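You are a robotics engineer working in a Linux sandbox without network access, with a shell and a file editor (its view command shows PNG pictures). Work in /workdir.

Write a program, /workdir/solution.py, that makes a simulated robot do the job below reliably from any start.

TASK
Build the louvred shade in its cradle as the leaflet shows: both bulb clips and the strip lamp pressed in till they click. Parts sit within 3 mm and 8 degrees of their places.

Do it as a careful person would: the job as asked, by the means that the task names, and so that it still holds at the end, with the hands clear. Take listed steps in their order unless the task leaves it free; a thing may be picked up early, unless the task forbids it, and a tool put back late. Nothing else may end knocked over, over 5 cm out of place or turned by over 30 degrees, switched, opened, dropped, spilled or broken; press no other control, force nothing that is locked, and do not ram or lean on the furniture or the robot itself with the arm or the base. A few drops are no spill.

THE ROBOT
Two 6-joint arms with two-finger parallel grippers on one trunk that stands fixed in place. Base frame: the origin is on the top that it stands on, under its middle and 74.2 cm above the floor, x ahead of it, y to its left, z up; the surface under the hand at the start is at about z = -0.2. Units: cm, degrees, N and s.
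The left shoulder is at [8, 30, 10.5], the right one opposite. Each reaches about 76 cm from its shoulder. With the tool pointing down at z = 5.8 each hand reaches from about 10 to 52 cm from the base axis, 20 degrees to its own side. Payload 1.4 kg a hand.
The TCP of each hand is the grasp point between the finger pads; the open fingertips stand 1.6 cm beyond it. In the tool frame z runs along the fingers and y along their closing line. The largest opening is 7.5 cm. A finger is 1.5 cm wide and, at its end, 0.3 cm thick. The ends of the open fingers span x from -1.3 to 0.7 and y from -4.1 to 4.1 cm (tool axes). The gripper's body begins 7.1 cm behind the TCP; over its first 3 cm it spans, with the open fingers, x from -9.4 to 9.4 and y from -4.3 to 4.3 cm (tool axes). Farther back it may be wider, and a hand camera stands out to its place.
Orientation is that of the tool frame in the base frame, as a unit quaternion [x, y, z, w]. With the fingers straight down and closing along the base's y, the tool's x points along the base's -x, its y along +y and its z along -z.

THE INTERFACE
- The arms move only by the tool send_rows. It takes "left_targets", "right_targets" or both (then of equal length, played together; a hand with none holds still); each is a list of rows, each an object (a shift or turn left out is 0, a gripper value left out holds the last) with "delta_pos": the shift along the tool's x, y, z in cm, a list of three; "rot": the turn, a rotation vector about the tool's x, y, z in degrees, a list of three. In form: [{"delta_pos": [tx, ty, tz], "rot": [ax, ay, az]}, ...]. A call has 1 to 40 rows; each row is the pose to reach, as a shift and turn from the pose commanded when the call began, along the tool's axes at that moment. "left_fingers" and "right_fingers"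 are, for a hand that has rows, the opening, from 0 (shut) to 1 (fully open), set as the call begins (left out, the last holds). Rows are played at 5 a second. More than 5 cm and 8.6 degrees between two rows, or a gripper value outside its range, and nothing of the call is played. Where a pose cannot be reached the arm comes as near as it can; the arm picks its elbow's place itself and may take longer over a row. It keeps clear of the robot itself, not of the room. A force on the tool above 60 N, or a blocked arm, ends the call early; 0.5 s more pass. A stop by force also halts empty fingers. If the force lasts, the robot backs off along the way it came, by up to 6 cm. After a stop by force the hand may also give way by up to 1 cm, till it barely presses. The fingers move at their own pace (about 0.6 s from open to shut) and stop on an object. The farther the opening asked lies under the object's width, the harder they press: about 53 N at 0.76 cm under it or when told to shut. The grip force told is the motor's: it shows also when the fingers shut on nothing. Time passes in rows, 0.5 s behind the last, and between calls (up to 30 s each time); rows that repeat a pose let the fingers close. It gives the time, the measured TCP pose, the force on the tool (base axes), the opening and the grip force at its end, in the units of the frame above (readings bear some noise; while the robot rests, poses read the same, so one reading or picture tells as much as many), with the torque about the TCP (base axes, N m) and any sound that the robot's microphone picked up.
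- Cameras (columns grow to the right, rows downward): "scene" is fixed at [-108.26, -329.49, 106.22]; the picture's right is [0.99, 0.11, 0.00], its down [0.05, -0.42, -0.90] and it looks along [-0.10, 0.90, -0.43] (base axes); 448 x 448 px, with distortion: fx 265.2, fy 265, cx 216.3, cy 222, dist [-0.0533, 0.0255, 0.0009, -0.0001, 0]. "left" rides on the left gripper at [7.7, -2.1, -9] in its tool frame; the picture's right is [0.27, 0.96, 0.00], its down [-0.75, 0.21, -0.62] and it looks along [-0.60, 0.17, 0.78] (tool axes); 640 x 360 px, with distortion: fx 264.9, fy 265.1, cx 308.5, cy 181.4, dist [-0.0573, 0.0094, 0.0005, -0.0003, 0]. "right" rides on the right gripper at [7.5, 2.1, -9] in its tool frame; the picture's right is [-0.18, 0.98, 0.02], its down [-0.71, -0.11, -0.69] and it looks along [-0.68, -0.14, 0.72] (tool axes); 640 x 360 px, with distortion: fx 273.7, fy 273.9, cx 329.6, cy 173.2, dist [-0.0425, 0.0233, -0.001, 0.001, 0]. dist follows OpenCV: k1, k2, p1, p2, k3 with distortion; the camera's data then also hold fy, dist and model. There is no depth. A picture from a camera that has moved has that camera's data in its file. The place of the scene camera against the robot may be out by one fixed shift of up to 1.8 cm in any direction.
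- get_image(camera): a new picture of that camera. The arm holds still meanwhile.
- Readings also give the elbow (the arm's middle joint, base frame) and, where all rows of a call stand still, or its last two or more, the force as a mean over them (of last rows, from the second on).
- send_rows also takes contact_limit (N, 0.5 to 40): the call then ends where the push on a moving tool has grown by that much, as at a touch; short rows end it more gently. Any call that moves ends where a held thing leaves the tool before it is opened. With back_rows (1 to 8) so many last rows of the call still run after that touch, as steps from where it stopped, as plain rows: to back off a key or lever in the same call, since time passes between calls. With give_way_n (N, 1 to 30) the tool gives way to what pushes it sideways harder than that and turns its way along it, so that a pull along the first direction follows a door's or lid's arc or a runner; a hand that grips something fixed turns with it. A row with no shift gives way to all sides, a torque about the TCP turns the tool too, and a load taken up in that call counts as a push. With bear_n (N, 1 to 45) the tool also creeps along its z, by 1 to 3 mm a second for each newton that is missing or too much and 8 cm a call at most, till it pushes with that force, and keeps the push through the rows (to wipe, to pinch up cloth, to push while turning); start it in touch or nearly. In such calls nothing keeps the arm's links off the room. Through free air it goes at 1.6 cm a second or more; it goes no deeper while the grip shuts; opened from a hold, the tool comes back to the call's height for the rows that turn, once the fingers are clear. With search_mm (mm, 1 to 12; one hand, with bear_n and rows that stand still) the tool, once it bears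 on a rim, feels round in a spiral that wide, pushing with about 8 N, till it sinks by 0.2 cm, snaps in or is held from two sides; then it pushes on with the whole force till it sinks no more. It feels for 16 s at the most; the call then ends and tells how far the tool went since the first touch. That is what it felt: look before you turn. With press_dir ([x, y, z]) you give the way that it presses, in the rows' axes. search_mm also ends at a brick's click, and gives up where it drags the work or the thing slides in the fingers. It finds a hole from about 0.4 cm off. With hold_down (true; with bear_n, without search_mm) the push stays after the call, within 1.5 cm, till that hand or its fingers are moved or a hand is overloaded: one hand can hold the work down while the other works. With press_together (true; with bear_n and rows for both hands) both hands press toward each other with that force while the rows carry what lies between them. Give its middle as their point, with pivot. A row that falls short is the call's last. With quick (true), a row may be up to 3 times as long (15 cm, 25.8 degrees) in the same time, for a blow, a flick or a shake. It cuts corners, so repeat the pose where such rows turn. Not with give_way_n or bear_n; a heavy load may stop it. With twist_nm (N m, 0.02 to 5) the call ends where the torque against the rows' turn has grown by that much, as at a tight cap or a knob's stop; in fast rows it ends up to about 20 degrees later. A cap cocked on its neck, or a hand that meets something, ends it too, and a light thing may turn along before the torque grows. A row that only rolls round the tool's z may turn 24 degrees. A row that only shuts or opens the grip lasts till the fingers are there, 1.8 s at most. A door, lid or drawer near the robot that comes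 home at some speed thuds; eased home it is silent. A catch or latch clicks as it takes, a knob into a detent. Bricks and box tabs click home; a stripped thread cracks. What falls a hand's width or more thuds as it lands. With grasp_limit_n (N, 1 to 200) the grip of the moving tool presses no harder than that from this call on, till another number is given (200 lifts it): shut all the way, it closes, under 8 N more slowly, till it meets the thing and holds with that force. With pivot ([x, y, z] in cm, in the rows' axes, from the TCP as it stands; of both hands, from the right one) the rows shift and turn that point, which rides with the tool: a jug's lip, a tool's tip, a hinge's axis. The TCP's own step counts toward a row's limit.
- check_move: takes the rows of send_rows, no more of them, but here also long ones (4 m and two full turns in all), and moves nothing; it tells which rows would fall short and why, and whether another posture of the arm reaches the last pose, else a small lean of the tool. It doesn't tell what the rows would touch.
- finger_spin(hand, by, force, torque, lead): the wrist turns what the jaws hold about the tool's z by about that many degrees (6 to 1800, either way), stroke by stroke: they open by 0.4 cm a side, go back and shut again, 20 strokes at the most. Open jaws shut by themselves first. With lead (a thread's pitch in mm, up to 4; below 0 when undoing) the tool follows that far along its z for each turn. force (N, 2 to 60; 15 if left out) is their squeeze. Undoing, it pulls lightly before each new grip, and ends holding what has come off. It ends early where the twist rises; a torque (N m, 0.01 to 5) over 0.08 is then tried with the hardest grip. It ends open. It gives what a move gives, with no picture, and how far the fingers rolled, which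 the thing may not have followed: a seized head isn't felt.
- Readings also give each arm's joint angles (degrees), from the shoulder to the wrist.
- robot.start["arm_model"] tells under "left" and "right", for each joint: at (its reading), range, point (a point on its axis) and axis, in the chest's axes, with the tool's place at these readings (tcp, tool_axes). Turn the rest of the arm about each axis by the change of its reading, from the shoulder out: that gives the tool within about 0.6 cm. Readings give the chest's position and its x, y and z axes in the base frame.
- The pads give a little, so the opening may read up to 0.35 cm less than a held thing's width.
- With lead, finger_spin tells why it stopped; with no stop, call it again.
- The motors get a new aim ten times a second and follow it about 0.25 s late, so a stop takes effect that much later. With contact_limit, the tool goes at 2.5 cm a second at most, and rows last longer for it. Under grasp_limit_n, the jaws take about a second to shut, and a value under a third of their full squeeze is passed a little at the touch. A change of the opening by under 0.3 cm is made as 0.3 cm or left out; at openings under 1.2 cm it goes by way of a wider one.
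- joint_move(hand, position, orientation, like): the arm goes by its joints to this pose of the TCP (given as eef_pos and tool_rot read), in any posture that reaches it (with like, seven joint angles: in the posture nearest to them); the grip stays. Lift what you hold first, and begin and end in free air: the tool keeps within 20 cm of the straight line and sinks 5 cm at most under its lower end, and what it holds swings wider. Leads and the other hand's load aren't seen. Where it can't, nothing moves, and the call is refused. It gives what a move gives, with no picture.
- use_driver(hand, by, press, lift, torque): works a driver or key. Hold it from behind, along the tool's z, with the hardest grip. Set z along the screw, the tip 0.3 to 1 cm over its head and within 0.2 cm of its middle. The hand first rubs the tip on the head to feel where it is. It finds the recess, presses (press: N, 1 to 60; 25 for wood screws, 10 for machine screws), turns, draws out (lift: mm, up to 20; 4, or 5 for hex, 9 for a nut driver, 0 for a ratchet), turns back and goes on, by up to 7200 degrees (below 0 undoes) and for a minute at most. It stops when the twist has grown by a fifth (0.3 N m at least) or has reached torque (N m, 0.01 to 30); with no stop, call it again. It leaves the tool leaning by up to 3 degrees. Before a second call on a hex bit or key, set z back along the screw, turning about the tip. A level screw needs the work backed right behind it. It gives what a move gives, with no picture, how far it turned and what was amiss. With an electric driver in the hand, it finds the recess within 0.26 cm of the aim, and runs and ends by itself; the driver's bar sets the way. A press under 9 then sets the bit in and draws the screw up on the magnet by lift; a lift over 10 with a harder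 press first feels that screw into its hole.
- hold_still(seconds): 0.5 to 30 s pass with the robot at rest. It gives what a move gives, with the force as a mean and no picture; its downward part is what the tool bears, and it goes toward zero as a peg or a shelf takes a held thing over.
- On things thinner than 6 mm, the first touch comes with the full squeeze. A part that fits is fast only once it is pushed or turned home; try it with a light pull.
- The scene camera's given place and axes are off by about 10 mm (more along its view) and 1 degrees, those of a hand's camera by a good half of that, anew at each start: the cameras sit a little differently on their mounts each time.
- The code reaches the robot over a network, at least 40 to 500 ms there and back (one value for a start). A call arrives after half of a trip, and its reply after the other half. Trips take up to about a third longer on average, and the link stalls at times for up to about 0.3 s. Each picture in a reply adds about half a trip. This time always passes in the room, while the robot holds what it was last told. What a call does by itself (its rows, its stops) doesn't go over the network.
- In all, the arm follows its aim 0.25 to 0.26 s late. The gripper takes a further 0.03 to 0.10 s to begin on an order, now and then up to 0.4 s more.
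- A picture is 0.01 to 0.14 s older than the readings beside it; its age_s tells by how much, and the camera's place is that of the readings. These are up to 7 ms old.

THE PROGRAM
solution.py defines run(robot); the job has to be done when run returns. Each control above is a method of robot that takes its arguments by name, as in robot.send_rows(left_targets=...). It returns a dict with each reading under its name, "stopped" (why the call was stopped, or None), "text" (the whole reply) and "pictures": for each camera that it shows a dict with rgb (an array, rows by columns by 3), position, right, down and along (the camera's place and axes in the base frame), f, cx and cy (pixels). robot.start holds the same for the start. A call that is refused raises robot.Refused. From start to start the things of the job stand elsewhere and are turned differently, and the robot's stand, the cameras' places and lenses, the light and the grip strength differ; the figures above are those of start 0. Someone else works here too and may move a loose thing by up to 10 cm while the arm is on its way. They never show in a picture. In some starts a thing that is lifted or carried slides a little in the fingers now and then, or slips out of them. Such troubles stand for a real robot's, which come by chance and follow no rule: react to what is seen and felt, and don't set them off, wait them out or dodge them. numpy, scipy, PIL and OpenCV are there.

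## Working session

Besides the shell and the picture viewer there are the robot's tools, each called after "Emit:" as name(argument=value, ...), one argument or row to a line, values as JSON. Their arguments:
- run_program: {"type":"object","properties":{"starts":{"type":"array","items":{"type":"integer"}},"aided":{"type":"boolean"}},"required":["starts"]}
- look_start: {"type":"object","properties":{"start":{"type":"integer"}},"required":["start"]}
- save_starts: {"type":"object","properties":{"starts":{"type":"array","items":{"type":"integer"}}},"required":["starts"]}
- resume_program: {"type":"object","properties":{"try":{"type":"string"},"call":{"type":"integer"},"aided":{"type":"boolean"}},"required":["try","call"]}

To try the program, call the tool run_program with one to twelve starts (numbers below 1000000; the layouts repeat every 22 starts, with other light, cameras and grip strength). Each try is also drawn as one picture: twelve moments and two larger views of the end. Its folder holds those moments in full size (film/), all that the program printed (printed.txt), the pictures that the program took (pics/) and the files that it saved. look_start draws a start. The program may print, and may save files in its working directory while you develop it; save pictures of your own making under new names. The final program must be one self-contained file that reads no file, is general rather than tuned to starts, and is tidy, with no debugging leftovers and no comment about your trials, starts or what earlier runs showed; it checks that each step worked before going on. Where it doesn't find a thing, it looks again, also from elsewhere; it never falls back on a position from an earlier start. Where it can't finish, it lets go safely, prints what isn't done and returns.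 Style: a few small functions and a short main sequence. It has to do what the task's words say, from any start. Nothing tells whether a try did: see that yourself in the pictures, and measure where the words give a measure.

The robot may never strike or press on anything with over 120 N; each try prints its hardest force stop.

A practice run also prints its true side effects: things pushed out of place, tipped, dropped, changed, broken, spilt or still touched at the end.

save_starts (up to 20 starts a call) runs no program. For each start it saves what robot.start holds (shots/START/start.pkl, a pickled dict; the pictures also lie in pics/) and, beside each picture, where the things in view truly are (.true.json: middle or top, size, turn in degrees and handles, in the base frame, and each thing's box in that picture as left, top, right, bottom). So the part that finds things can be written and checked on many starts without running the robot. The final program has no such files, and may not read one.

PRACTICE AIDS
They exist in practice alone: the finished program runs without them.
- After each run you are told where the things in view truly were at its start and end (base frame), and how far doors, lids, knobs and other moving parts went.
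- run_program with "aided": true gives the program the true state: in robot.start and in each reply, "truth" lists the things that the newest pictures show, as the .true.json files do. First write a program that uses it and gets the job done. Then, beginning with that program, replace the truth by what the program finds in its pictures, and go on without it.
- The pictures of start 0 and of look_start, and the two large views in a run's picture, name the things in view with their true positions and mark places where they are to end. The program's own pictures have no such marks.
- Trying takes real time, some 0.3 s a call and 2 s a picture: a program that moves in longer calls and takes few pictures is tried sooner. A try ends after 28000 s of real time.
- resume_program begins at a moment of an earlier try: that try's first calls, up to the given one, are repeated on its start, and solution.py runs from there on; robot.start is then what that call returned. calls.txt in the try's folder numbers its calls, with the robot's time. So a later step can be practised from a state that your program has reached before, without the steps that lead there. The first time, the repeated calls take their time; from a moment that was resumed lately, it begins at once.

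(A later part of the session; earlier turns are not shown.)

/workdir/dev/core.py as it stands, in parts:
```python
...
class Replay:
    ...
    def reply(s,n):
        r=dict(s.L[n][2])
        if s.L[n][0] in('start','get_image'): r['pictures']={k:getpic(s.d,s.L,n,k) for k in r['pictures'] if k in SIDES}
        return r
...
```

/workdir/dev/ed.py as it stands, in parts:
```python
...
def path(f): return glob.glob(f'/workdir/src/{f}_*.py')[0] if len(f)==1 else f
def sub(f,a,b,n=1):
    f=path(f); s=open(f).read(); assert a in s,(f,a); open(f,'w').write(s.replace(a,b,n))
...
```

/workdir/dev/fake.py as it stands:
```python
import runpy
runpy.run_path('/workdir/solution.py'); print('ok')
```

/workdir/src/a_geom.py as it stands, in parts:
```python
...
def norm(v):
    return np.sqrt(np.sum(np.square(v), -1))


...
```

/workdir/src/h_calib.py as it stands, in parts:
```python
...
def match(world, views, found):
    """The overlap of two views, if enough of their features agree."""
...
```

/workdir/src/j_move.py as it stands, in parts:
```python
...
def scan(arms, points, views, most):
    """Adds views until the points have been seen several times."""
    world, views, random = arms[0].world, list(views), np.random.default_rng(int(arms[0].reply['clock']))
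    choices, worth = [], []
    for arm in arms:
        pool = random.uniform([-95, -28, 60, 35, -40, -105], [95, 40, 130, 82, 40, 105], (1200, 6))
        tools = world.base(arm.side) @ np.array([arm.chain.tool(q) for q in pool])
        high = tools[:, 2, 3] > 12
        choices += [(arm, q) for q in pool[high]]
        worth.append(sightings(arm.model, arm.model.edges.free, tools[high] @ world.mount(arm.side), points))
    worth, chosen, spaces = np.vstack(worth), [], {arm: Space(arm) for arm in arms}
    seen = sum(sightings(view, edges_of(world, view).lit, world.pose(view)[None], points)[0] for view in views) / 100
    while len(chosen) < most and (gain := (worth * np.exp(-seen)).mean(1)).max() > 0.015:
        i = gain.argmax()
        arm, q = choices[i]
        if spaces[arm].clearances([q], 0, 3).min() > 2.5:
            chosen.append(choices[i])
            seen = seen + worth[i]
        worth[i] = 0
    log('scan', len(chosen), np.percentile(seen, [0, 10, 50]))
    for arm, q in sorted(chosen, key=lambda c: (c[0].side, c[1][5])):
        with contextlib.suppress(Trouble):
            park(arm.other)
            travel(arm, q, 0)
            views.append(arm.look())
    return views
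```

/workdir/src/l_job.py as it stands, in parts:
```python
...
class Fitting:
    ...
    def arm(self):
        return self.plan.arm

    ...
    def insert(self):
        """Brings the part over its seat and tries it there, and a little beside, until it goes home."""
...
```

View /workdir/pics/m.png

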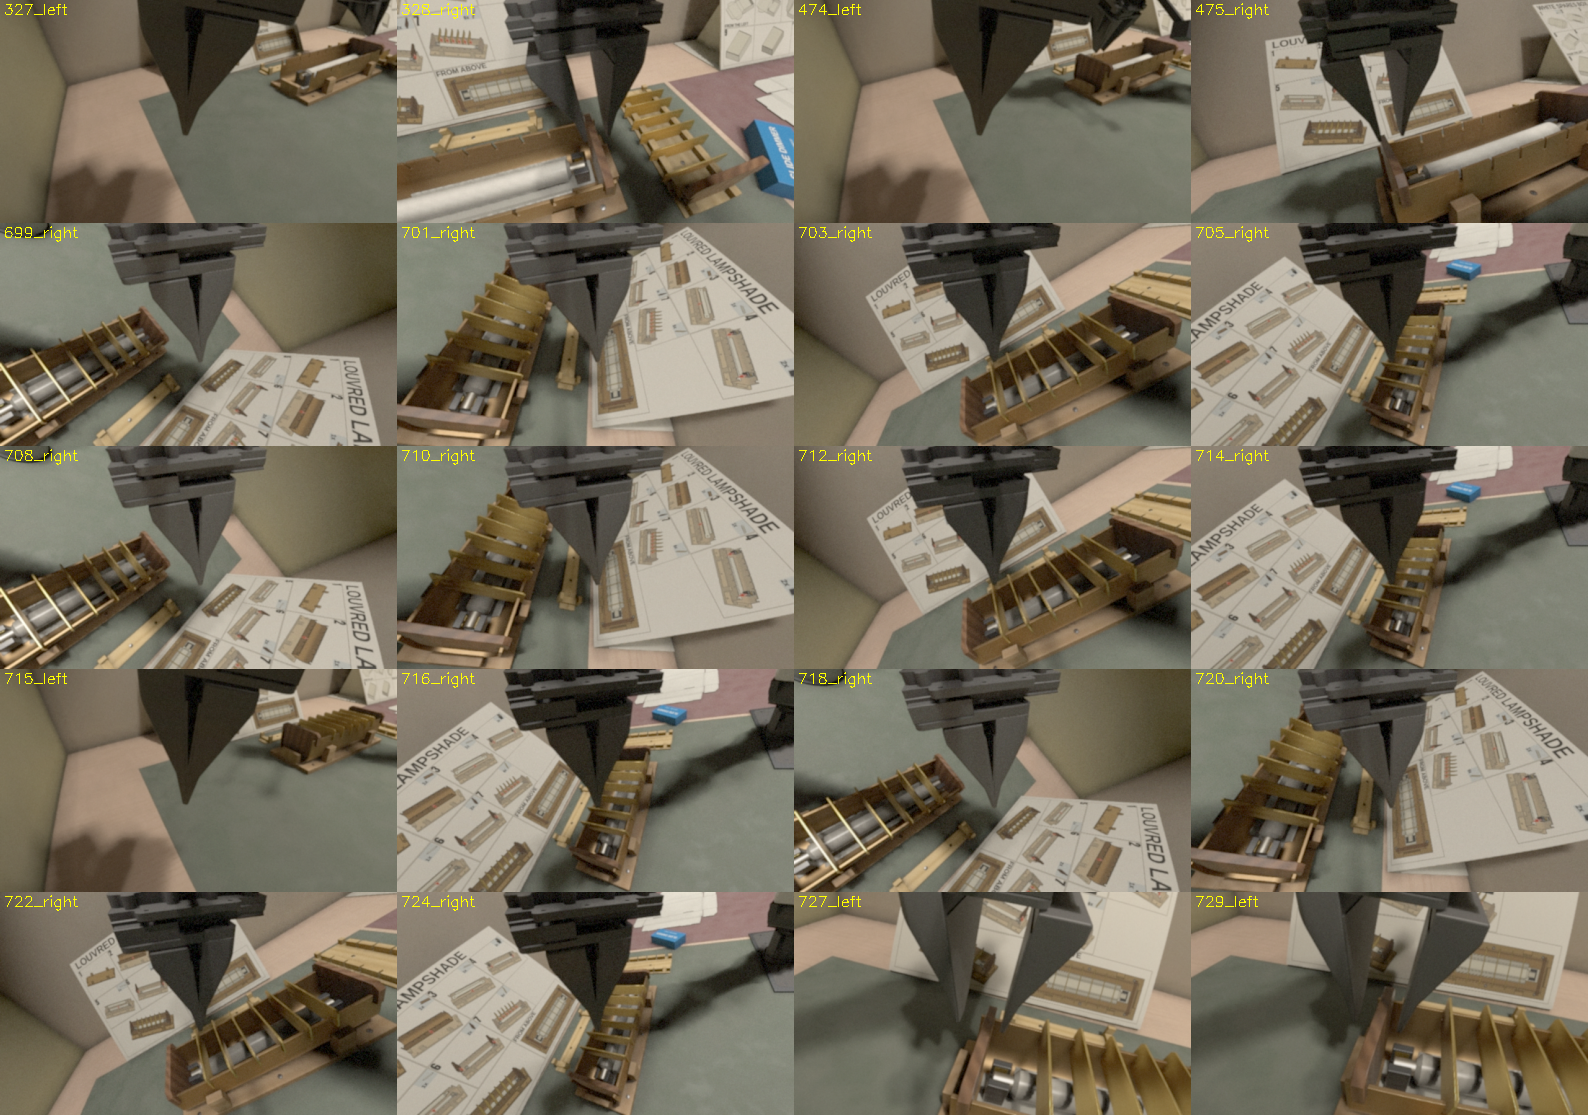

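```bash
cd /workdir && grep -n get_image runs/043_start205/calls.txt | tail -32 | tr '\n' ';'; cat > solution.py <<'E'
def run(robot):
    for side in ('right','left'):
        r=robot.get_image(camera=side)
        for t in r.get('truth',[]):
            if any(k in str(t) for k in ('cheek','trough')): print(side,t)
E
```

```text
607:607 1213.2 s get_image;612:612 1222.8 s get_image;613:613 1223.2 s get_image;625:625 1248.0 s get_image;626:626 1248.4 s get_image;640:640 1277.8 s get_image;641:641 1278.2 s get_image;644:644 1286.8 s get_image;646:646 1290.0 s get_image;648:648 1295.4 s get_image;650:650 1299.4 s get_image;652:652 1307.8 s get_image;654:654 1311.0 s get_image;656:656 1316.5 s get_image;658:658 1320.5 s get_image;659:659 1325.8 s get_image;660:660 1326.2 s get_image;662:662 1334.5 s get_image;664:664 1337.6 s get_image;666:666 1343.0 s get_image;668:668 1347.0 s get_image;671:671 1357.8 s get_image;673:673 1360.4 s get_image;678:678 1369.4 s get_image;680:680 1371.8 s get_image;681:681 1372.2 s get_image;684:684 1377.5 s get_image;685:685 1377.9 s get_image;695:695 1397.3 s get_image;696:696 1397.8 s get_image;704:704 1413.5 s get_image;705:705 1413.9 s get_image;
```

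Emit:
resume_program(
  try="043_start205",
  call=666,
  aided=true,
)

```text
start 205: the program ran to its end; ended at 1344 s after 2 calls; force stops 0; side effects: none; picture: runs/045_start205/film.png
truly, at the start (base frame, cm): slotted trough middle [33.5, 23.7, 2.3], turned -52.0 degrees; brass louvre middle [33.3, -30.3, 1.4], turned -2.0 degrees; brass louvre middle [36.3, -30.4, 1.4], turned -2.0 degrees; brass louvre middle [39.2, -30.5, 1.4], turned -2.0 degrees; brass louvre middle [41.9, -30.6, 1.4], turned -2.0 degrees; brass louvre middle [44.9, -30.6, 1.4], turned -2.0 degrees; brass louvre middle [47.6, -30.7, 1.4], turned -2.0 degrees; walnut end cheek middle [30.6, -30.3, 3.1], turned -2.0 degrees; walnut end cheek middle [50.5, -30.8, 3.1], turned -2.0 degrees; bulb clip middle [45.9, -19.4, 0.5], turned 55.0 degrees; strip lamp middle [49.3, -3.8, 1.7], turned -92.0 degrees; dimmer packet middle [30.8, -42.3, 1.1], turned -40.0 degrees; white spares box inner wall middle [31.0, -54.9, -0.2], turned to 0.0 degrees (shut 90.0, open 0.0); white spares box wall top middle [30.7, -57.6, -0.2], turned to 0.0 degrees (shut 90.0, open 0.0); white spares box left front ear middle [43.5, -61.1, -0.2], turned to -0.0 degrees (shut 90.0, open 0.0); white spares box front wall middle [30.5, -60.3, -0.2], turned to -0.0 degrees (shut 90.0, open 0.0)
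truly, at the end (base frame, cm): slotted trough middle [37.6, -6.5, 3.4], turned -92.0 degrees; reflector strip middle [37.6, -6.5, 1.7], turned -91.0 degrees; brass louvre middle [37.6, -5.0, 5.8], turned 88.0 degrees; brass louvre middle [37.7, -2.0, 5.8], turned 88.0 degrees; brass louvre middle [37.5, -11.1, 5.8], turned 88.0 degrees; brass louvre middle [37.8, 1.0, 5.8], turned 88.0 degrees; brass louvre middle [37.4, -14.2, 5.8], turned 88.0 degrees; brass louvre middle [37.6, -8.1, 5.8], turned 88.0 degrees; walnut end cheek middle [37.9, 5.9, 4.3], turned -92.0 degrees; walnut end cheek middle [37.3, -19.0, 4.3], turned 89.0 degrees; bulb clip middle [37.9, 3.9, 2.6], turned 88.0 degrees; bulb clip middle [37.3, -17.0, 2.6], turned -92.0 degrees; strip lamp middle [37.6, -6.5, 3.1], turned -91.0 degrees; leaflet middle [63.6, 3.2, 12.9], turned -90.0 degrees; dimmer packet middle [30.8, -42.3, 1.1], turned -40.0 degrees
truly, parts that move: white spares box inner wall turns from 90 (shut) to 0 (open) degrees: 0 at the start, 0 to 0 on the way, 0 at the end; white spares box wall top turns from 90 (shut) to 0 (open) degrees: 0 at the start, 0 to 0 on the way, 0 at the end; white spares box left front ear turns from 90 (shut) to 0 (open) degrees: -0 at the start, -0 to -0 on the way, -0 at the end; white spares box front wall turns from 90 (shut) to 0 (open) degrees: -0 at the start, -0 to -0 on the way, -0 at the end; white spares box right side turns from 90 (shut) to 0 (open) degrees: 0 at the start, 0 to 0 on the way, 0 at the end
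right {'name': 'slotted trough', 'centre': [37.6, -6.5, 3.4], 'size': [26.6, 8.0, 5.3], 'yaw': -92.0, 'tilt': 0, 'foot_top_z': [0.8, 6.1]}
right {'name': 'walnut end cheek', 'centre': [37.9, 5.9, 4.3], 'size': [0.8, 8.9, 6.3], 'yaw': -92.0, 'tilt': 0, 'foot_top_z': [1.1, 7.4]}
right {'name': 'walnut end cheek', 'centre': [37.3, -19.0, 4.3], 'size': [0.8, 8.9, 6.3], 'yaw': 89.0, 'tilt': 0, 'foot_top_z': [1.1, 7.4]}
left {'name': 'slotted trough', 'centre': [37.6, -6.5, 3.4], 'size': [26.6, 8.0, 5.3], 'yaw': -92.0, 'tilt': 0, 'foot_top_z': [0.8, 6.1]}
left {'name': 'walnut end cheek', 'centre': [37.9, 5.9, 4.3], 'size': [0.8, 8.9, 6.3], 'yaw': -92.0, 'tilt': 0, 'foot_top_z': [1.1, 7.4]}
left {'name': 'walnut end cheek', 'centre': [37.3, -19.0, 4.3], 'size': [0.8, 8.9, 6.3], 'yaw': 89.0, 'tilt': 0, 'foot_top_z': [1.1, 7.4]}
```

```bash
cd /workdir && cp bak/solution_043.py solution.py && cmp solution.py runs/044_start219/solution.py && echo same; cat dev/core.py; cat dev/build.py; ls dev
```

```text
same
import sys,pickle,time,glob,os,json; sys.path.insert(0,'/workdir/dev')
os.environ.setdefault('OPENBLAS_NUM_THREADS','1')
from show import *
for f in sorted(glob.glob('/workdir/src/*.py'))+['/workdir/dev/rec.py']: exec(compile(open(f).read(),f,'exec'))
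DEV={}; Arm.post=None; Plan.__new__.__defaults__=(None,)
def stream(f):
    f=open(f,'rb'); L=[]
    while True:
        try: L.append(pickle.load(f))
        except Exception: return L
def readlog(run): return stream(f'{run}/log.pkl')
def getpic(run,L,n,side):
    p=dict(L[n][2]['pictures'][side]); k=sum(side in e[2]['pictures'] for e in L[n+1:]); fs=sorted(glob.glob(f'{run}/pics/*_{side}.png'),key=lambda f:int(os.path.basename(f).split('_')[0])); p['rgb']=cv2.imread(fs[-1-k])[...,::-1].copy(); return p
class Run:
    def __init__(s,name):
        s.d=glob.glob(f'/workdir/runs/{name}*')[0] if not os.path.isdir(f'/workdir/runs/{name}') else f'/workdir/runs/{name}'; s.L=readlog(s.d); s.looks=dict(stream(s.d+'/looks.pkl'))
        m=__import__('re').search(r"'call': (\d+)",open(s.d+'/solution.py').read()); s.n0=int(m[1]) if m else 0
    def pic(s,n):
        side=list(s.L[n-s.n0][2]['pictures'])[0]; return getpic(s.d,s.L,n-s.n0,side)
    def look(s,n):
        W,side,pic,po,body,beside=loads(s.looks[n]); return W,View(side,s.pic(n),po),body,list(beside)
    def ck(s,i): return loads(open(glob.glob(f'{s.d}/ck{i}_*.pkl')[0],'rb').read())
def survey_of(name):
    R=Run(name); b=R.ck(0); views=[]
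    for n,side,po,wob in pickle.load(open(R.d+'/survey.pkl','rb')):
        v=View(side,R.pic(n),po,b.arms[SIDES.index(side)].white); v.wobble=wob; v.n=n; views.append(v)
    th=[]
    for e in R.L[:n+1]:
        for t in e[2].get('truth') or []:
            if not any(t['name']==o['name'] and norm(np.array(t['centre'])-o['centre'])<.6 for o in th): th.append(t)
    return R,b,views,th
def crop_to(W,v,things,im,z,pad=25):
    uv=np.vstack([v.pixels(apply(inv(W.pose(v))@W.sized_pose(t),t.shape.corners)) for t in things]); lo=np.clip(uv.min(0)-pad,0,v.size-20)*z; hi=np.clip(uv.max(0)+pad,20,v.size)*z
    return im[int(lo[1]):int(hi[1]),int(lo[0]):int(hi[0])]
def at_look(name,n):
    """(run, bench, fitting) as they were after the look n"""
    R=Run(name); i=max(int(f.split('/ck')[1].split('_')[0]) for f in glob.glob(R.d+'/ck*') if int(f.split('_')[-1][:-4])<n); b=R.ck(i)
    W,v,body,_=R.look(n); w=b.world; mp=dict(zip(W.bodies,w.bodies)); x,P,st=W.save(); w.restore((x,P,[(mp.get(p,p),h,s) for p,h,s in st])); w.note(W.postures)
    for a in b.arms: a.reading,a.torque,a.gap=W.postures[a.side]
    f=Fitting(b,b.parts[i],SEATS[i]); a=b.arms[SIDES.index(v.side)]; f.plan=Plan(0,a,min(f.part.kind.grips,key=lambda g:abs(g.width*w.scale-a.gap))._replace(width=a.gap),None,4,None); f.view=v
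    return R,b,f
def views_between(R,b,a,z):
    """all views taken between two calls, with postures rebuilt from the control log"""
    C=stream(R.d+'/ctl.pkl'); out=[]
    for n in range(a,z+1):
        if R.L[n][0]!='get_image': continue
        po={}
        for arm in b.arms:
            c=[c for c in C if c['side']==arm.side and c['n']<n][-1]
            po[arm.side]=(c['r'],c['w']-STIFFNESS*(c['aims'][-1]-c['r']),R.L[c['n']][2][arm.side+'_finger_gap'])
        side=R.L[n][1]['camera']; v=View(side,R.pic(n),po,b.arms[SIDES.index(side)].white); v.n=n; out.append(v)
    return out
def tile(im,w=380,h=300):
    s=min(w/im.shape[1],h/im.shape[0]); im=cv2.resize(im,None,fx=s,fy=s,interpolation=cv2.INTER_AREA); c=np.zeros((h,w,3),np.uint8); c[:im.shape[0],:im.shape[1]]=im[:h,:w]; return c
class Replay:
    """a robot that gives the recorded replies"""
    class Refused(Exception): pass
    def __init__(s,name): s.d='/workdir/runs/'+name; s.L=readlog(s.d); s.n=0; s.start=s.reply(0)
    def reply(s,n):
        r=dict(s.L[n][2])
        if s.L[n][0] in('start','get_image'): r['pictures']={k:getpic(s.d,s.L,n,k) for k in r['pictures'] if k in SIDES}
        return r
    def __getattr__(s,name):
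        if name.startswith('__'): raise AttributeError(name)
        def call(**kw):
            s.n+=1; assert s.L[s.n][0]==name,(s.n,name,s.L[s.n][0]); return s.reply(s.n)
        return call
def first_views(name):
    Arm.look,Arm.play=_look,_play
    b=Bench(Replay(name)); return b,b.look_round()
"""build.py final | dev [k=v ...] [ck=runs/xxx:i]"""
import sys,glob,re,base64,os
os.chdir('/workdir')
src=''.join(open(f).read() for f in sorted(glob.glob('src/*.py')))
if sys.argv[1]=='final':
    src=''.join(l for l in src.splitlines(True) if not re.match(r'\s*log(_\w+)?[( ]',l))
else:
    DEV={}; extra=''
    for a in sys.argv[2:]:
        k,v=a.split('=')
        if k=='ck':
            r,i=v.split(':'); f=glob.glob(f'runs/{r}/ck{i}_*.pkl')[0]
            DEV.update({'from':int(i),'call':int(f.split('_')[-1][:-4]),'state':base64.b64encode(open(f,'rb').read()).decode()}); print('resume',r,DEV['call'])
        elif k=='x': extra+='\n'+open(v).read()
        else: DEV[k]=eval(v)
    src="import os; os.environ['OPENBLAS_NUM_THREADS']='1'\n"+src+open('dev/rec.py').read()+f'DEV = {DEV!r}\n'+extra
compile(src,'solution.py','exec'); open('solution.py','w').write(src)
base0.py
build.py
cal5.pkl
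cams0.pkl
core.py
ctl.py
ctl2.py
ed.py
ev.py
fake.py
geo.py
l
last.py
lay.py
leaf.py
mask0.pkl
match0.pkl
mont.py
orth.py
ortho.py
p
par.pkl
par1.pkl
params.py
pfit.py
plan1.py
q
rec.py
s1.py
s2.py
s3.py
s4.py
s5.py
sfm1.py
sfm2.py
sfm3.py
show.py
state1.pkl
sum.py
t1.py
t10.py
t11.py
t12.py
t13.py
t14.py
t15.py
t16.py
t17.py
t18.py
t19.py
t2.py
t20.py
t21.py
t22.py
t23.py
t24.py
t25.py
t26.py
t27.py
t28.py
t29.py
t3.py
t30.py
t31.py
t32.py
t33.py
t34.py
t35.py
t36.py
t37.py
t38.py
t39.py
t4.py
t40.py
t41.py
t42.py
t43.py
t44.py
t45.py
t46.py
t47.py
t48.py
t49.py
t5.py
t50.py
t51.py
t52.py
t53.py
t54.py
t55.py
t56.py
t57.py
t6.py
t7.py
t8.py
t9.py
tr.py
v.py
w.py
x1.py
x_drop.py
x_env.py
x_late.py
x_probe2.py
x_settle.py
x_side.py
```

```bash
cd /workdir && grep -n "log" src/l_job.py | head -60; cat dev/l; tail -40 runs/042_start192/printed.txt | cut -c1-200
```

```text
139:        log('cradle', untwist(T), world.scale, untwist(inv(T) @ world.pose(easel)))
271:                log_trouble(trouble)
388:        log('hemmed', self.part.kind.name, cost, now and now.cost)
398:        log('plan', way.stage, way.plan.arm.side, way.plan.cost, way.cost, way.plan.opening, untwist(way.plan.goal), f'cpu {_tm.process_time():.0f}') if way and (not held or way.stage) else 0
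425:        log_planned = world.pose(part) @ take
429:        log('seen', untwist(inv(log_planned) @ world.pose(part) @ take))
443:        log('grip', slip, arm.gap, grip.width)
454:        log('load', arm.lag[-1])
462:        log_before = inv(self.arm.tool) @ self.world.pose(self.part)
470:        log('in hand', untwist(inv(self.arm.tool) @ self.world.pose(self.part) @ inv(log_before)), *([self.miss(), log_truth(self)] if beside else []))
498:        log('over', giver.q, self.arm.solve(T @ self.plan.take)[0], self.plan.cost, giving.grip.pose[1, 3], self.plan.take[1, 3])
545:        log('lined', trial, left, self.miss()[2])
547:        log('peck', self.miss(), log_truth(self))
563:            log('down', self.miss(), log_truth(self))
567:                    log('press', push, self.miss(), log_truth(self))
592:        log('check', part.kind.name, len(views), np.array([r[0] for r in results]), self.twin[:3, :3] @ off, log_truth(self))
#!/bin/bash
# l run from to [grep -v pattern]
awk -v a=$2 -v b=$3 '$1>=a && $1<=b' /workdir/runs/$1/log.txt | grep -v "head pan" | grep -Ev "${4:-XXXX}" | uniq | head -${5:-60} | cut -c1-170 | sed 's/-0\.00/0/g; s/0\.00/0/g; s/-0\.0\b/0/g; s/\b0\.0\b/0/g; s/\b0\./\./g; s/ \[\]//; s/\[0 0 0 0 0 0\]/=/'
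The shade is built.
```

```bash
cd /workdir && cat dev/rec.py; cat dev/show.py; cat dev/ed.py; for d in runs/04[12]_start*; do echo "$(basename $d) $(grep -c ' check ' $d/log.txt)"; done | tr '\n' ';'; grep ' check ' runs/042_start192/log.txt | cut -c1-150
```

```text
import pickle as _pk, time as _tm, traceback as _tb, io as _io, base64 as _b64, zlib as _zl
cv2.setNumThreads(1)
np.set_printoptions(precision=2, suppress=True, linewidth=250)
REC = None
class Recorder:
    def __init__(s, robot, n=0):
        s.r = robot; s.start = robot.start; s.Refused = robot.Refused; s.f = open('log.pkl', 'wb'); s.n = n; s.truth = []; s.out = open('log.txt', 'w'); s.views = open('looks.pkl', 'wb'); s.log('start', {}, s.start)
    def log(s, name, kw, r):
        r = dict(r); r['pictures'] = {k: {a: b for a, b in p.items() if a != 'rgb'} for k, p in (r.get('pictures') or {}).items()}
        s.truth = s.truth if name == 'get_image' and s.truth else r.get('truth') or s.truth
        s.seen = (s.__dict__.get('seen', []) + (r.get('truth') or []))[:3000]
        _pk.dump((name, kw, r), s.f); s.f.flush()
        odd = [l for l in r['text'].split('\n') if not l.startswith(('left_', 'right_', 'chest', 'clock', 'left joints', 'right joints', 'taken', 'truth', 'stops so far', 'head'))]
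        if odd and name not in ('start', 'get_image') and REC: log('  TEXT', ' | '.join(odd)[:300])
    def __getattr__(s, name):
        if name.startswith('__'): raise AttributeError(name)
        def call(**kw):
            r = getattr(s.r, name)(**kw); s.n += 1; s.log(name, kw, r); return r
        return call
def log(*a):
    t = ' '.join(f'{x:.2f}' if isinstance(x, (float, np.floating)) else '[' + ' '.join(f'{y:.2f}' if i < 3 else f'{y:.1f}' for i, y in enumerate(x)) + ']' if isinstance(x, np.ndarray) and x.ndim == 1 else str(x) for x in a)
    if REC: print(REC.n, t, file=REC.out, flush=True)
    else: print(t)
def log_found(w, b, score, least, state):
    w.restore(state); log('find', b.kind.name, score, least, w.middle(b) if b.home is not None else '')
def log_trouble(t):
    log('TROUBLE', t); DEV['troubles'] = DEV.get('troubles', 99) - 1
    if DEV['troubles'] < 0: raise SystemExit('too many troubles')
def log_truth(f):
    tr = [t for t in REC.truth if t['name'].endswith('trough')]; ps = [t for t in REC.truth if t['name'].endswith(f.part.kind.name) or f.part.kind.name in t['name']]
    if not tr or not ps: return ''
    m = apply(inv(f.world.pose(f.world.stand)), f.world.middle(f.part)); p = min(ps, key=lambda t: norm(t['centre'] - m)); t = tr[0]
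    if p is t: return f"T{t['centre']} {t['yaw']} {t['tilt']}"
    R = getattr(f.world, 'gauge', np.eye(3)) @ f.world.pose(f.base)[:3, :3]; s = f.world.scale
    d = (np.array(p['centre']) - t['centre']) @ R + [-f.seat.x * s, 0, (RIM / 2 - f.seat.z - f.part.shape.middle[2]) * s]
    return f"T({d[0]:.2f} {d[1]:.2f} {d[2]:.2f} y{(p['yaw'] - t['yaw'] + 90) % 180 - 90:.0f} t{p['tilt']})"
def overlay(world, view, things, z=1.5, g=0.6):
    im = cv2.resize(np.uint8(255 * (np.arange(256) / 255) ** g)[view.rgb], None, fx=z, fy=z, interpolation=cv2.INTER_CUBIC)
    for t in things:
        o = Outline(world, view, t, 6)
        for (u, v), m in zip(o.uv, o.marks()):
            cv2.circle(im, (int((u + .5) * z), int((v + .5) * z)), 1 if z > 1.6 else 0, (0, 255, 0) if m > 0.3 else (255, 0, 255), -1)
    return im
def _shared():
    g = {k: v for k, v in globals().items() if isinstance(v, (Kind, Shape)) or isinstance(v, type) and v.__module__ == Kind.__module__}
    g.update({k + '.shape': v.shape for k, v in list(g.items()) if isinstance(v, Kind)}); g.update({f'HAND{k}': v for k, v in HAND.items()}); g['robot'] = REC
    return g
def dumps(o):
    ids = {id(v): k for k, v in _shared().items() if v is not None}; b = _io.BytesIO()
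    class P(_pk.Pickler):
        def persistent_id(s, o): return ids.get(id(o))
    P(b).dump(o); return _zl.compress(b.getvalue(), 1)
def loads(b):
    g = _shared()
    class U(_pk.Unpickler):
        def persistent_load(s, k): return g[k]
    return U(_io.BytesIO(_zl.decompress(b))).load()
def log_view(world, views, body, beside, scores, start):
    log('  view', body.kind.name, np.array(scores[:3]), *([f'{max(scores[3:]):.2f}' + '!' * int(np.argmax(scores) > 2)] if scores[3:] else []), *[np.array([world.support([view], b) for b in [body] * (len(views) > 1) + list(beside)]) for view in views])
    k = world.known; world.known = {}; world.before = (start[0], start[1].astype(np.float32))
    for i, view in enumerate(views):
        pic = dict(f=view.focal[0], fy=view.focal[1], cx=view.centre[0], cy=view.centre[1], dist=view.lens)
        if REC: _pk.dump((REC.n - len(views) + 1 + i, dumps((world, view.side, pic, view.postures, body, beside))), REC.views); REC.views.flush()
    world.known = k; world.before = None
_Bench, _run, _fit = Bench, run, Fitting.run
def _fitrun(f, *a_):
    i = SEATS.index(f.seat)
    if i < DEV.get('from', 0) or i in DEV.get('skip', ()): return
    for v in [a.model for a in f.arms]: v.rgb = None; v.edges = Edges(0, 0, 0, v.edges.free, 0)
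    f.world.known = {}; open(f'ck{i}_{REC.n}.pkl', 'wb').write(dumps(f.bench)); log(f'=== {i}', f.part.kind.name, f'cpu {_tm.process_time():.0f}')
    if i >= DEV.get('to', 99): raise SystemExit('end of the test')
    return _fit(f, *a_)
Fitting.run = _fitrun
_bfit = Bench.fit
Bench.fit = lambda b, kind: alike(b.parts, kind) and _bfit(b, kind)
_alike, DONE = alike, []
alike = lambda things, *kinds: [t for t in _alike(things, *kinds) if not any(t is d or isinstance(t, Seat) and t == d for d in DONE)]
_look, _survey, VIEWS = Arm.look, Bench.survey, []
def _lookrec(a):
    v = _look(a)
    if VIEWS is not None and 'state' not in DEV: VIEWS.append((REC.n, v))
    return v
def _surveyrec(b):
    global VIEWS
    _survey(b); _pk.dump([(n, v.side, v.postures, v.wobble) for n, v in VIEWS], open('survey.pkl', 'wb')); VIEWS = None
    pairs = [(m, min((t['centre'] for t in REC.seen if p.kind.name in t['name']), key=lambda c: norm(c - m), default=m + 9)) for p in b.parts + [b.packet] if p.home is not None for m in [b.world.middle(p)]]
    pairs = np.array([p for p in pairs if norm(p[0] - p[1]) < 3.5])
    if len(pairs) > 4: pairs -= pairs.mean(0); pairs[..., 2] = 0; g = Rotation.align_vectors(pairs[:, 1], pairs[:, 0])[0]; b.world.gauge = g.as_matrix(); log('gauge', g.as_rotvec(degrees=True))
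    for a in b.arms: log('lag', a.lag[:6].round(2).tolist(), a.lag[12:])
Arm.look, Bench.survey = _lookrec, _surveyrec
_play = Arm.play
def _playrec(a, aims, gap=None):
    r0, a0 = a.reading, a.aim
    _play(a, aims, gap)
    _pk.dump(dict(n=REC.n, side=a.side, r0=r0, a0=a0, aims=np.array(aims), r=a.reading, w=a.chain.weight(a.reading), held=a.held and a.held.kind.name, bias=a.lag), open('ctl.pkl', 'ab'))
Arm.play = _playrec
def run(robot):
    global REC
    REC = Recorder(robot, DEV.get('call', 0))
    if 'state' in DEV:
        b = loads(_b64.b64decode(DEV['state']))
        Bench.__init__ = lambda s, r: s.__dict__.update(b.__dict__); Bench.survey = Bench.make_room = lambda s: None; DONE.extend(x for f in b.fitted for x in (f.part, f.seat))
    try: _run(REC)
    except SystemExit as e: print(e)
    except Exception: print(_tb.format_exc()[-900:]); log(_tb.format_exc())
    log(f'END cpu {_tm.process_time():.0f}')
import numpy as np, cv2
def bright(rgb,g=0.6):
    return (255*(rgb/255.)**g).astype(np.uint8)
def montage(ims,out,cols=4,sc=1.0,labels=None,flip=True):
    T=[]
    for i,im in enumerate(ims):
        if flip: im=im[::-1,::-1]
        im=np.ascontiguousarray(cv2.resize(np.ascontiguousarray(im),None,fx=sc,fy=sc,interpolation=cv2.INTER_AREA if sc<1 else cv2.INTER_CUBIC))
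        cv2.putText(im,str(labels[i] if labels is not None else i),(3,14),0,0.5,(255,255,0),1)
        T.append(im)
    h=max(t.shape[0] for t in T); w=max(t.shape[1] for t in T)
    W=np.zeros((h*((len(T)+cols-1)//cols),w*cols,3),np.uint8)
    for i,t in enumerate(T): W[i//cols*h:i//cols*h+t.shape[0],i%cols*w:i%cols*w+t.shape[1]]=t
    cv2.imwrite(out,W[...,::-1])
def undist(p):
    K=np.array([[p['f'],0,p['cx']],[0,p['fy'],p['cy']],[0,0,1]])
    return cv2.undistort(p['rgb'],K,np.array(p['dist']))
def gridcrop(im,x,y,w,h,z,step=20):
    o=cv2.resize(np.ascontiguousarray(im[y:y+h,x:x+w]),None,fx=z,fy=z,interpolation=cv2.INTER_CUBIC)
    for u in range((x+step-1)//step*step,x+w,step):
        cv2.putText(o,str(u),(int((u-x+.5)*z)-10,o.shape[0]-3),0,0.35,(0,255,255),1)
        for v in range((y+step-1)//step*step,y+h,step):
            cv2.circle(o,(int((u-x+.5)*z),int((v-y+.5)*z)),1,(0,255,255),-1)
    for v in range((y+step-1)//step*step,y+h,step): cv2.putText(o,str(v),(0,int((v-y+.5)*z)+3),0,0.35,(0,255,255),1)
    return o
import re,glob
def path(f): return glob.glob(f'/workdir/src/{f}_*.py')[0] if len(f)==1 else f
def sub(f,a,b,n=1):
    f=path(f); s=open(f).read(); assert a in s,(f,a); open(f,'w').write(s.replace(a,b,n))
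def redef(f,name,new):
    """replace the def/class called name by new"""
    f=path(f); L=open(f).read().split('\n'); I=[i for i,l in enumerate(L) if re.match(rf'\s*(def|class) {name}\b',l)]; assert len(I)==1,(name,I); i=I[0]
    ind=len(L[i])-len(L[i].lstrip()); j=i+1
    while j<len(L) and (not L[j].strip() or len(L[j])-len(L[j].lstrip())>ind): j+=1
    if new:
        while not L[j-1].strip(): j-=1
    L[i:j]=new.strip('\n').split('\n') if new else []; open(f,'w').write('\n'.join(L))
041_start169 25;041_start176 26;041_start177 26;041_start178 25;041_start179 0;041_start180 24;041_start181 25;041_start182 26;041_start183 26;041_start184 25;041_start185 27;041_start186 28;042_start179 25;042_start187 26;042_start188 26;042_start189 25;042_start190 29;042_start191 24;042_start192 30;042_start193 26;042_start194 24;042_start195 26;042_start196 31;042_start197 25;95 check trough 2 [0.39 0.27] [0.13 0.02 0.10] T[37.2, -5.0, 3.3] -88.0 0
121 check reflector 2 [0.60 0.42] [-0.08 -0.03 -0.04] T(0.00 0.01 0.01 y0 t0)
306 check cheek 2 [0.41 0.21] [0.02 -0.05 -0.01] T(0.02 -0.07 0.02 y0 t0)
332 check cheek 2 [0.50 0.36] [0.04 -0.03 -0.03] T(-0.03 -0.02 0.09 y1 t0)
358 check louvre 2 [0.59 0.41] [-0.01 0.12 -0.07] T(-0.02 -0.00 -0.03 y0 t4)
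368 check louvre 4 [0.49 0.33] [-0.04 -0.01 0.02] T(-0.01 0.02 0.00 y0 t4)
394 check louvre 2 [0.46 0.32] [0.16 0.02 -0.05] T(0.03 -0.02 -0.02 y0 t0)
421 check louvre 2 [0.51 0.27] [-0.03 -0.02 0.09] T(-0.03 -0.04 -0.01 y0 t4)
448 check louvre 2 [0.58 0.30] [-0.06 -0.14 0.09] T(-0.09 -0.07 -0.00 y0 t4)
457 check louvre 4 [0.51 0.29] [-0.03 -0.03 0.06] T(-0.08 -0.08 -0.01 y0 t4)
482 check louvre 2 [0.50 0.23] [0.14 -0.02 0.09] T(0.06 -0.10 0.01 y0 t0)
507 check louvre 2 [0.51 0.36] [0.09 -0.10 0.12] T(-0.00 -0.14 0.02 y0 t0)
516 check louvre 4 [0.55 0.37] [0.00 -0.08 0.04] T(0.01 -0.13 -0.02 y0 t0)
524 check louvre 4 [0.56 0.37] [-0.01 -0.08 0.05] T(0.01 -0.14 -0.01 y0 t0)
524 check louvre 4 [0.58 0.40] [0.03 -0.05 0.03] T(0.07 -0.11 -0.01 y0 t0)
524 check louvre 4 [0.52 0.37] [-0.04 -0.01 0.06] T(-0.08 -0.07 -0.01 y0 t4)
524 check louvre 4 [0.43 0.30] [0.01 0.06 0.19] T(-0.02 -0.04 -0.01 y0 t3)
524 check louvre 4 [0.45 0.31] [0.04 -0.02 0.13] T(0.03 -0.02 -0.01 y0 t0)
524 check louvre 4 [0.43 0.30] [-0.17 0.26 0.21] T(-0.01 0.01 -0.01 y0 t3)
524 check cheek 4 [0.52 0.22] [0.03 -0.02 0.05] T(0.08 -0.03 0.01 y0 t0)
524 check cheek 4 [0.57 0.40] [0.04 -0.03 0.05] T(0.02 -0.08 0.03 y0 t0)
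524 check lamp 4 [0.16 0.15] [0.14 -0.03 -0.03] T(0.00 0.00 0.13 y0 t10)
524 check clip 4 [0.45 0.33] [0.02 0.00 0.03] T(-0.04 -0.03 0.05 y0 t0)
524 check clip 4 [0.26 0.07] [0.02 0.03 -0.00] T(-0.06 -0.06 0.04 y0 t0)
524 check reflector 4 [0.41 0.27] [-0.03 0.01 -0.03] T(0.00 0.01 0.01 y0 t0)
524 check trough 4 [0.49 0.34] [0.07 0.07 0.04] T[37.2, -5.0, 3.3] -88.0 0
526 check louvre 2 [0.56 0.39] [-0.23 0.01 0.02] T(-0.02 0.02 -0.02 y0 t3)
534 check louvre 4 [0.30 0.28] [-0.13 0.22 0.12] T(-0.01 0.02 0.00 y0 t3)
576 check louvre 2 [0.59 0.42] [0.00 -0.13 0.11] T(-0.02 -0.03 -0.02 y0 t4)
586 check louvre 4 [0.47 0.34] [0.03 -0.03 0.03] T(-0.01 -0.04 0.02 y0 t4)
```

```bash
cd /workdir && cat > dev/t58.py <<'E'
import re,glob,numpy as np,collections
S=collections.defaultdict(list)
for f in sorted(glob.glob('/workdir/runs/0[34]*_start*/log.txt')):
    r=int(f.split('/')[3][:3])
    if r<35: continue
    for l in open(f):
        m=re.match(r'(\d+) check (\w+) (\d) \[(.*?)\] \[(.*?)\] ?(.*)',l)
        if not m: continue
        sup=np.array(m[4].split(),float); off=np.array(m[5].split(),float); plate=m[2] in('cheek','louvre')
        e=np.linalg.norm(np.maximum(abs(off)-([.1,0,0] if plate else .15),0)) if sup.max()>.15 else 9
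        t=re.match(r'T\((\S+) (\S+) (\S+)',m[6]); te=np.linalg.norm([float(x) for x in t.groups()]) if t else None
        S[m[2],m[3]].append((e,te))
        if plate and (e>.22 and m[3]!='2' or te and te>.25): print(f.split('/')[3],l.strip()[:110],f'e={e:.2f}')
for k,v in sorted(S.items()):
    g=np.array([e for e,t in v if t is None or t<.25]); print(k,len(v),len(g),np.percentile(g,[50,90,97,100]).round(2),(g>.25).sum())
E
python dev/t58.py | tail -60
```

```text
037_start173 333 check cheek 2 [0.45 0.16] [-0.01 -0.14 0.08] T(0.08 -0.16 0.22 y0 t0) e=0.16
037_start174 557 check cheek 4 [0.56 0.42] [-0.26 0.01 -0.24] T(-0.05 -0.11 0.04 y0 t0) e=0.29
037_start174 557 check louvre 4 [0.52 0.37] [-0.37 -0.01 -0.21] T(0.01 -0.05 0.02 y1 t0) e=0.34
037_start174 557 check louvre 4 [0.53 0.37] [-0.27 -0.01 -0.27] T(0.06 -0.10 -0.00 y1 t0) e=0.32
037_start174 557 check louvre 4 [0.51 0.35] [-0.30 -0.03 -0.26] T(0.02 -0.14 -0.02 y0 t4) e=0.33
037_start174 557 check louvre 4 [0.49 0.35] [-0.27 -0.02 -0.25] T(0.09 -0.08 -0.04 y1 t0) e=0.30
037_start174 557 check louvre 4 [0.52 0.36] [-0.22 -0.01 -0.30] T(0.04 -0.12 -0.05 y1 t0) e=0.32
037_start174 557 check louvre 4 [0.51 0.35] [-0.19 -0.02 -0.31] T(0.11 -0.06 -0.06 y1 t0) e=0.32
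041_start177 567 check louvre 4 [0.44 0.32] [0.10 0.12 0.26] T(0.00 -0.13 0.06 y0 t0) e=0.29
042_start188 311 check cheek 2 [0.47 0.33] [-0.00 0.02 -0.01] T(10.57 14.37 -1.11 y-90 t0) e=0.02
042_start188 403 check louvre 2 [0.49 0.35] [0.01 -0.08 0.10] T(-3.36 -0.11 -0.04 y1 t3) e=0.13
042_start188 441 check louvre 2 [0.51 0.36] [0.04 -0.15 0.09] T(-3.26 -0.08 -0.03 y0 t0) e=0.17
042_start188 483 check louvre 2 [0.47 0.28] [0.09 0.04 0.09] T(-3.26 -0.13 -0.02 y0 t0) e=0.10
042_start188 514 check louvre 2 [0.47 0.34] [-0.00 -0.07 0.10] T(-6.56 -0.12 -0.02 y0 t0) e=0.12
042_start188 526 check louvre 4 [0.51 0.35] [0.01 -0.08 0.08] T(-6.56 -0.14 -0.02 y0 t0) e=0.11
042_start188 526 check louvre 4 [0.55 0.39] [-0.02 0.03 0.07] T(-3.25 -0.15 -0.02 y0 t0) e=0.08
042_start192 524 check louvre 4 [0.43 0.30] [-0.17 0.26 0.21] T(-0.01 0.01 -0.01 y0 t3) e=0.34
042_start192 534 check louvre 4 [0.30 0.28] [-0.13 0.22 0.12] T(-0.01 0.02 0.00 y0 t3) e=0.25
042_start193 503 check louvre 4 [0.36 0.24] [-0.13 -0.02 0.24] T(0.01 -0.01 0.04 y0 t4) e=0.24
042_start195 558 check louvre 4 [0.52 0.36] [-0.02 -0.18 0.16] T(0.03 -0.05 0.07 y0 t2) e=0.24
('cheek', '2') 65 63 [0.06 0.13 0.17 0.22] 0
('cheek', '4') 74 74 [0.06 0.09 0.16 0.29] 1
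('clip', '4') 64 60 [0.   0.   0.06 9.  ] 1
('lamp', '4') 32 32 [0.   0.   0.01 0.17] 0
('louvre', '2') 201 197 [0.12 0.21 0.43 0.66] 16
('louvre', '4') 281 279 [0.08 0.13 0.25 0.34] 9
('reflector', '2') 37 35 [0. 0. 0. 0.] 0
('reflector', '4') 32 32 [0.   0.   0.01 0.05] 0
('trough', '2') 37 37 [0. 0. 0. 0.] 0
('trough', '4') 32 32 [0. 0. 0. 0.] 0
```

```bash
cd /workdir && python - <<'E'
import sys; sys.path.insert(0,'dev')
from ed import *
sub('j',"""    world, views, random = arms[0].world, list(views), np.random.default_rng(int(arms[0].reply['clock']))
    choices, worth = [], []
""","""    world, views, choices, worth = arms[0].world, list(views), [], []
    random = np.random.default_rng([int(arm.reply['clock']) for arm in arms])
""")
E
python dev/build.py dev && python dev/fake.py
```

```text
ok
```

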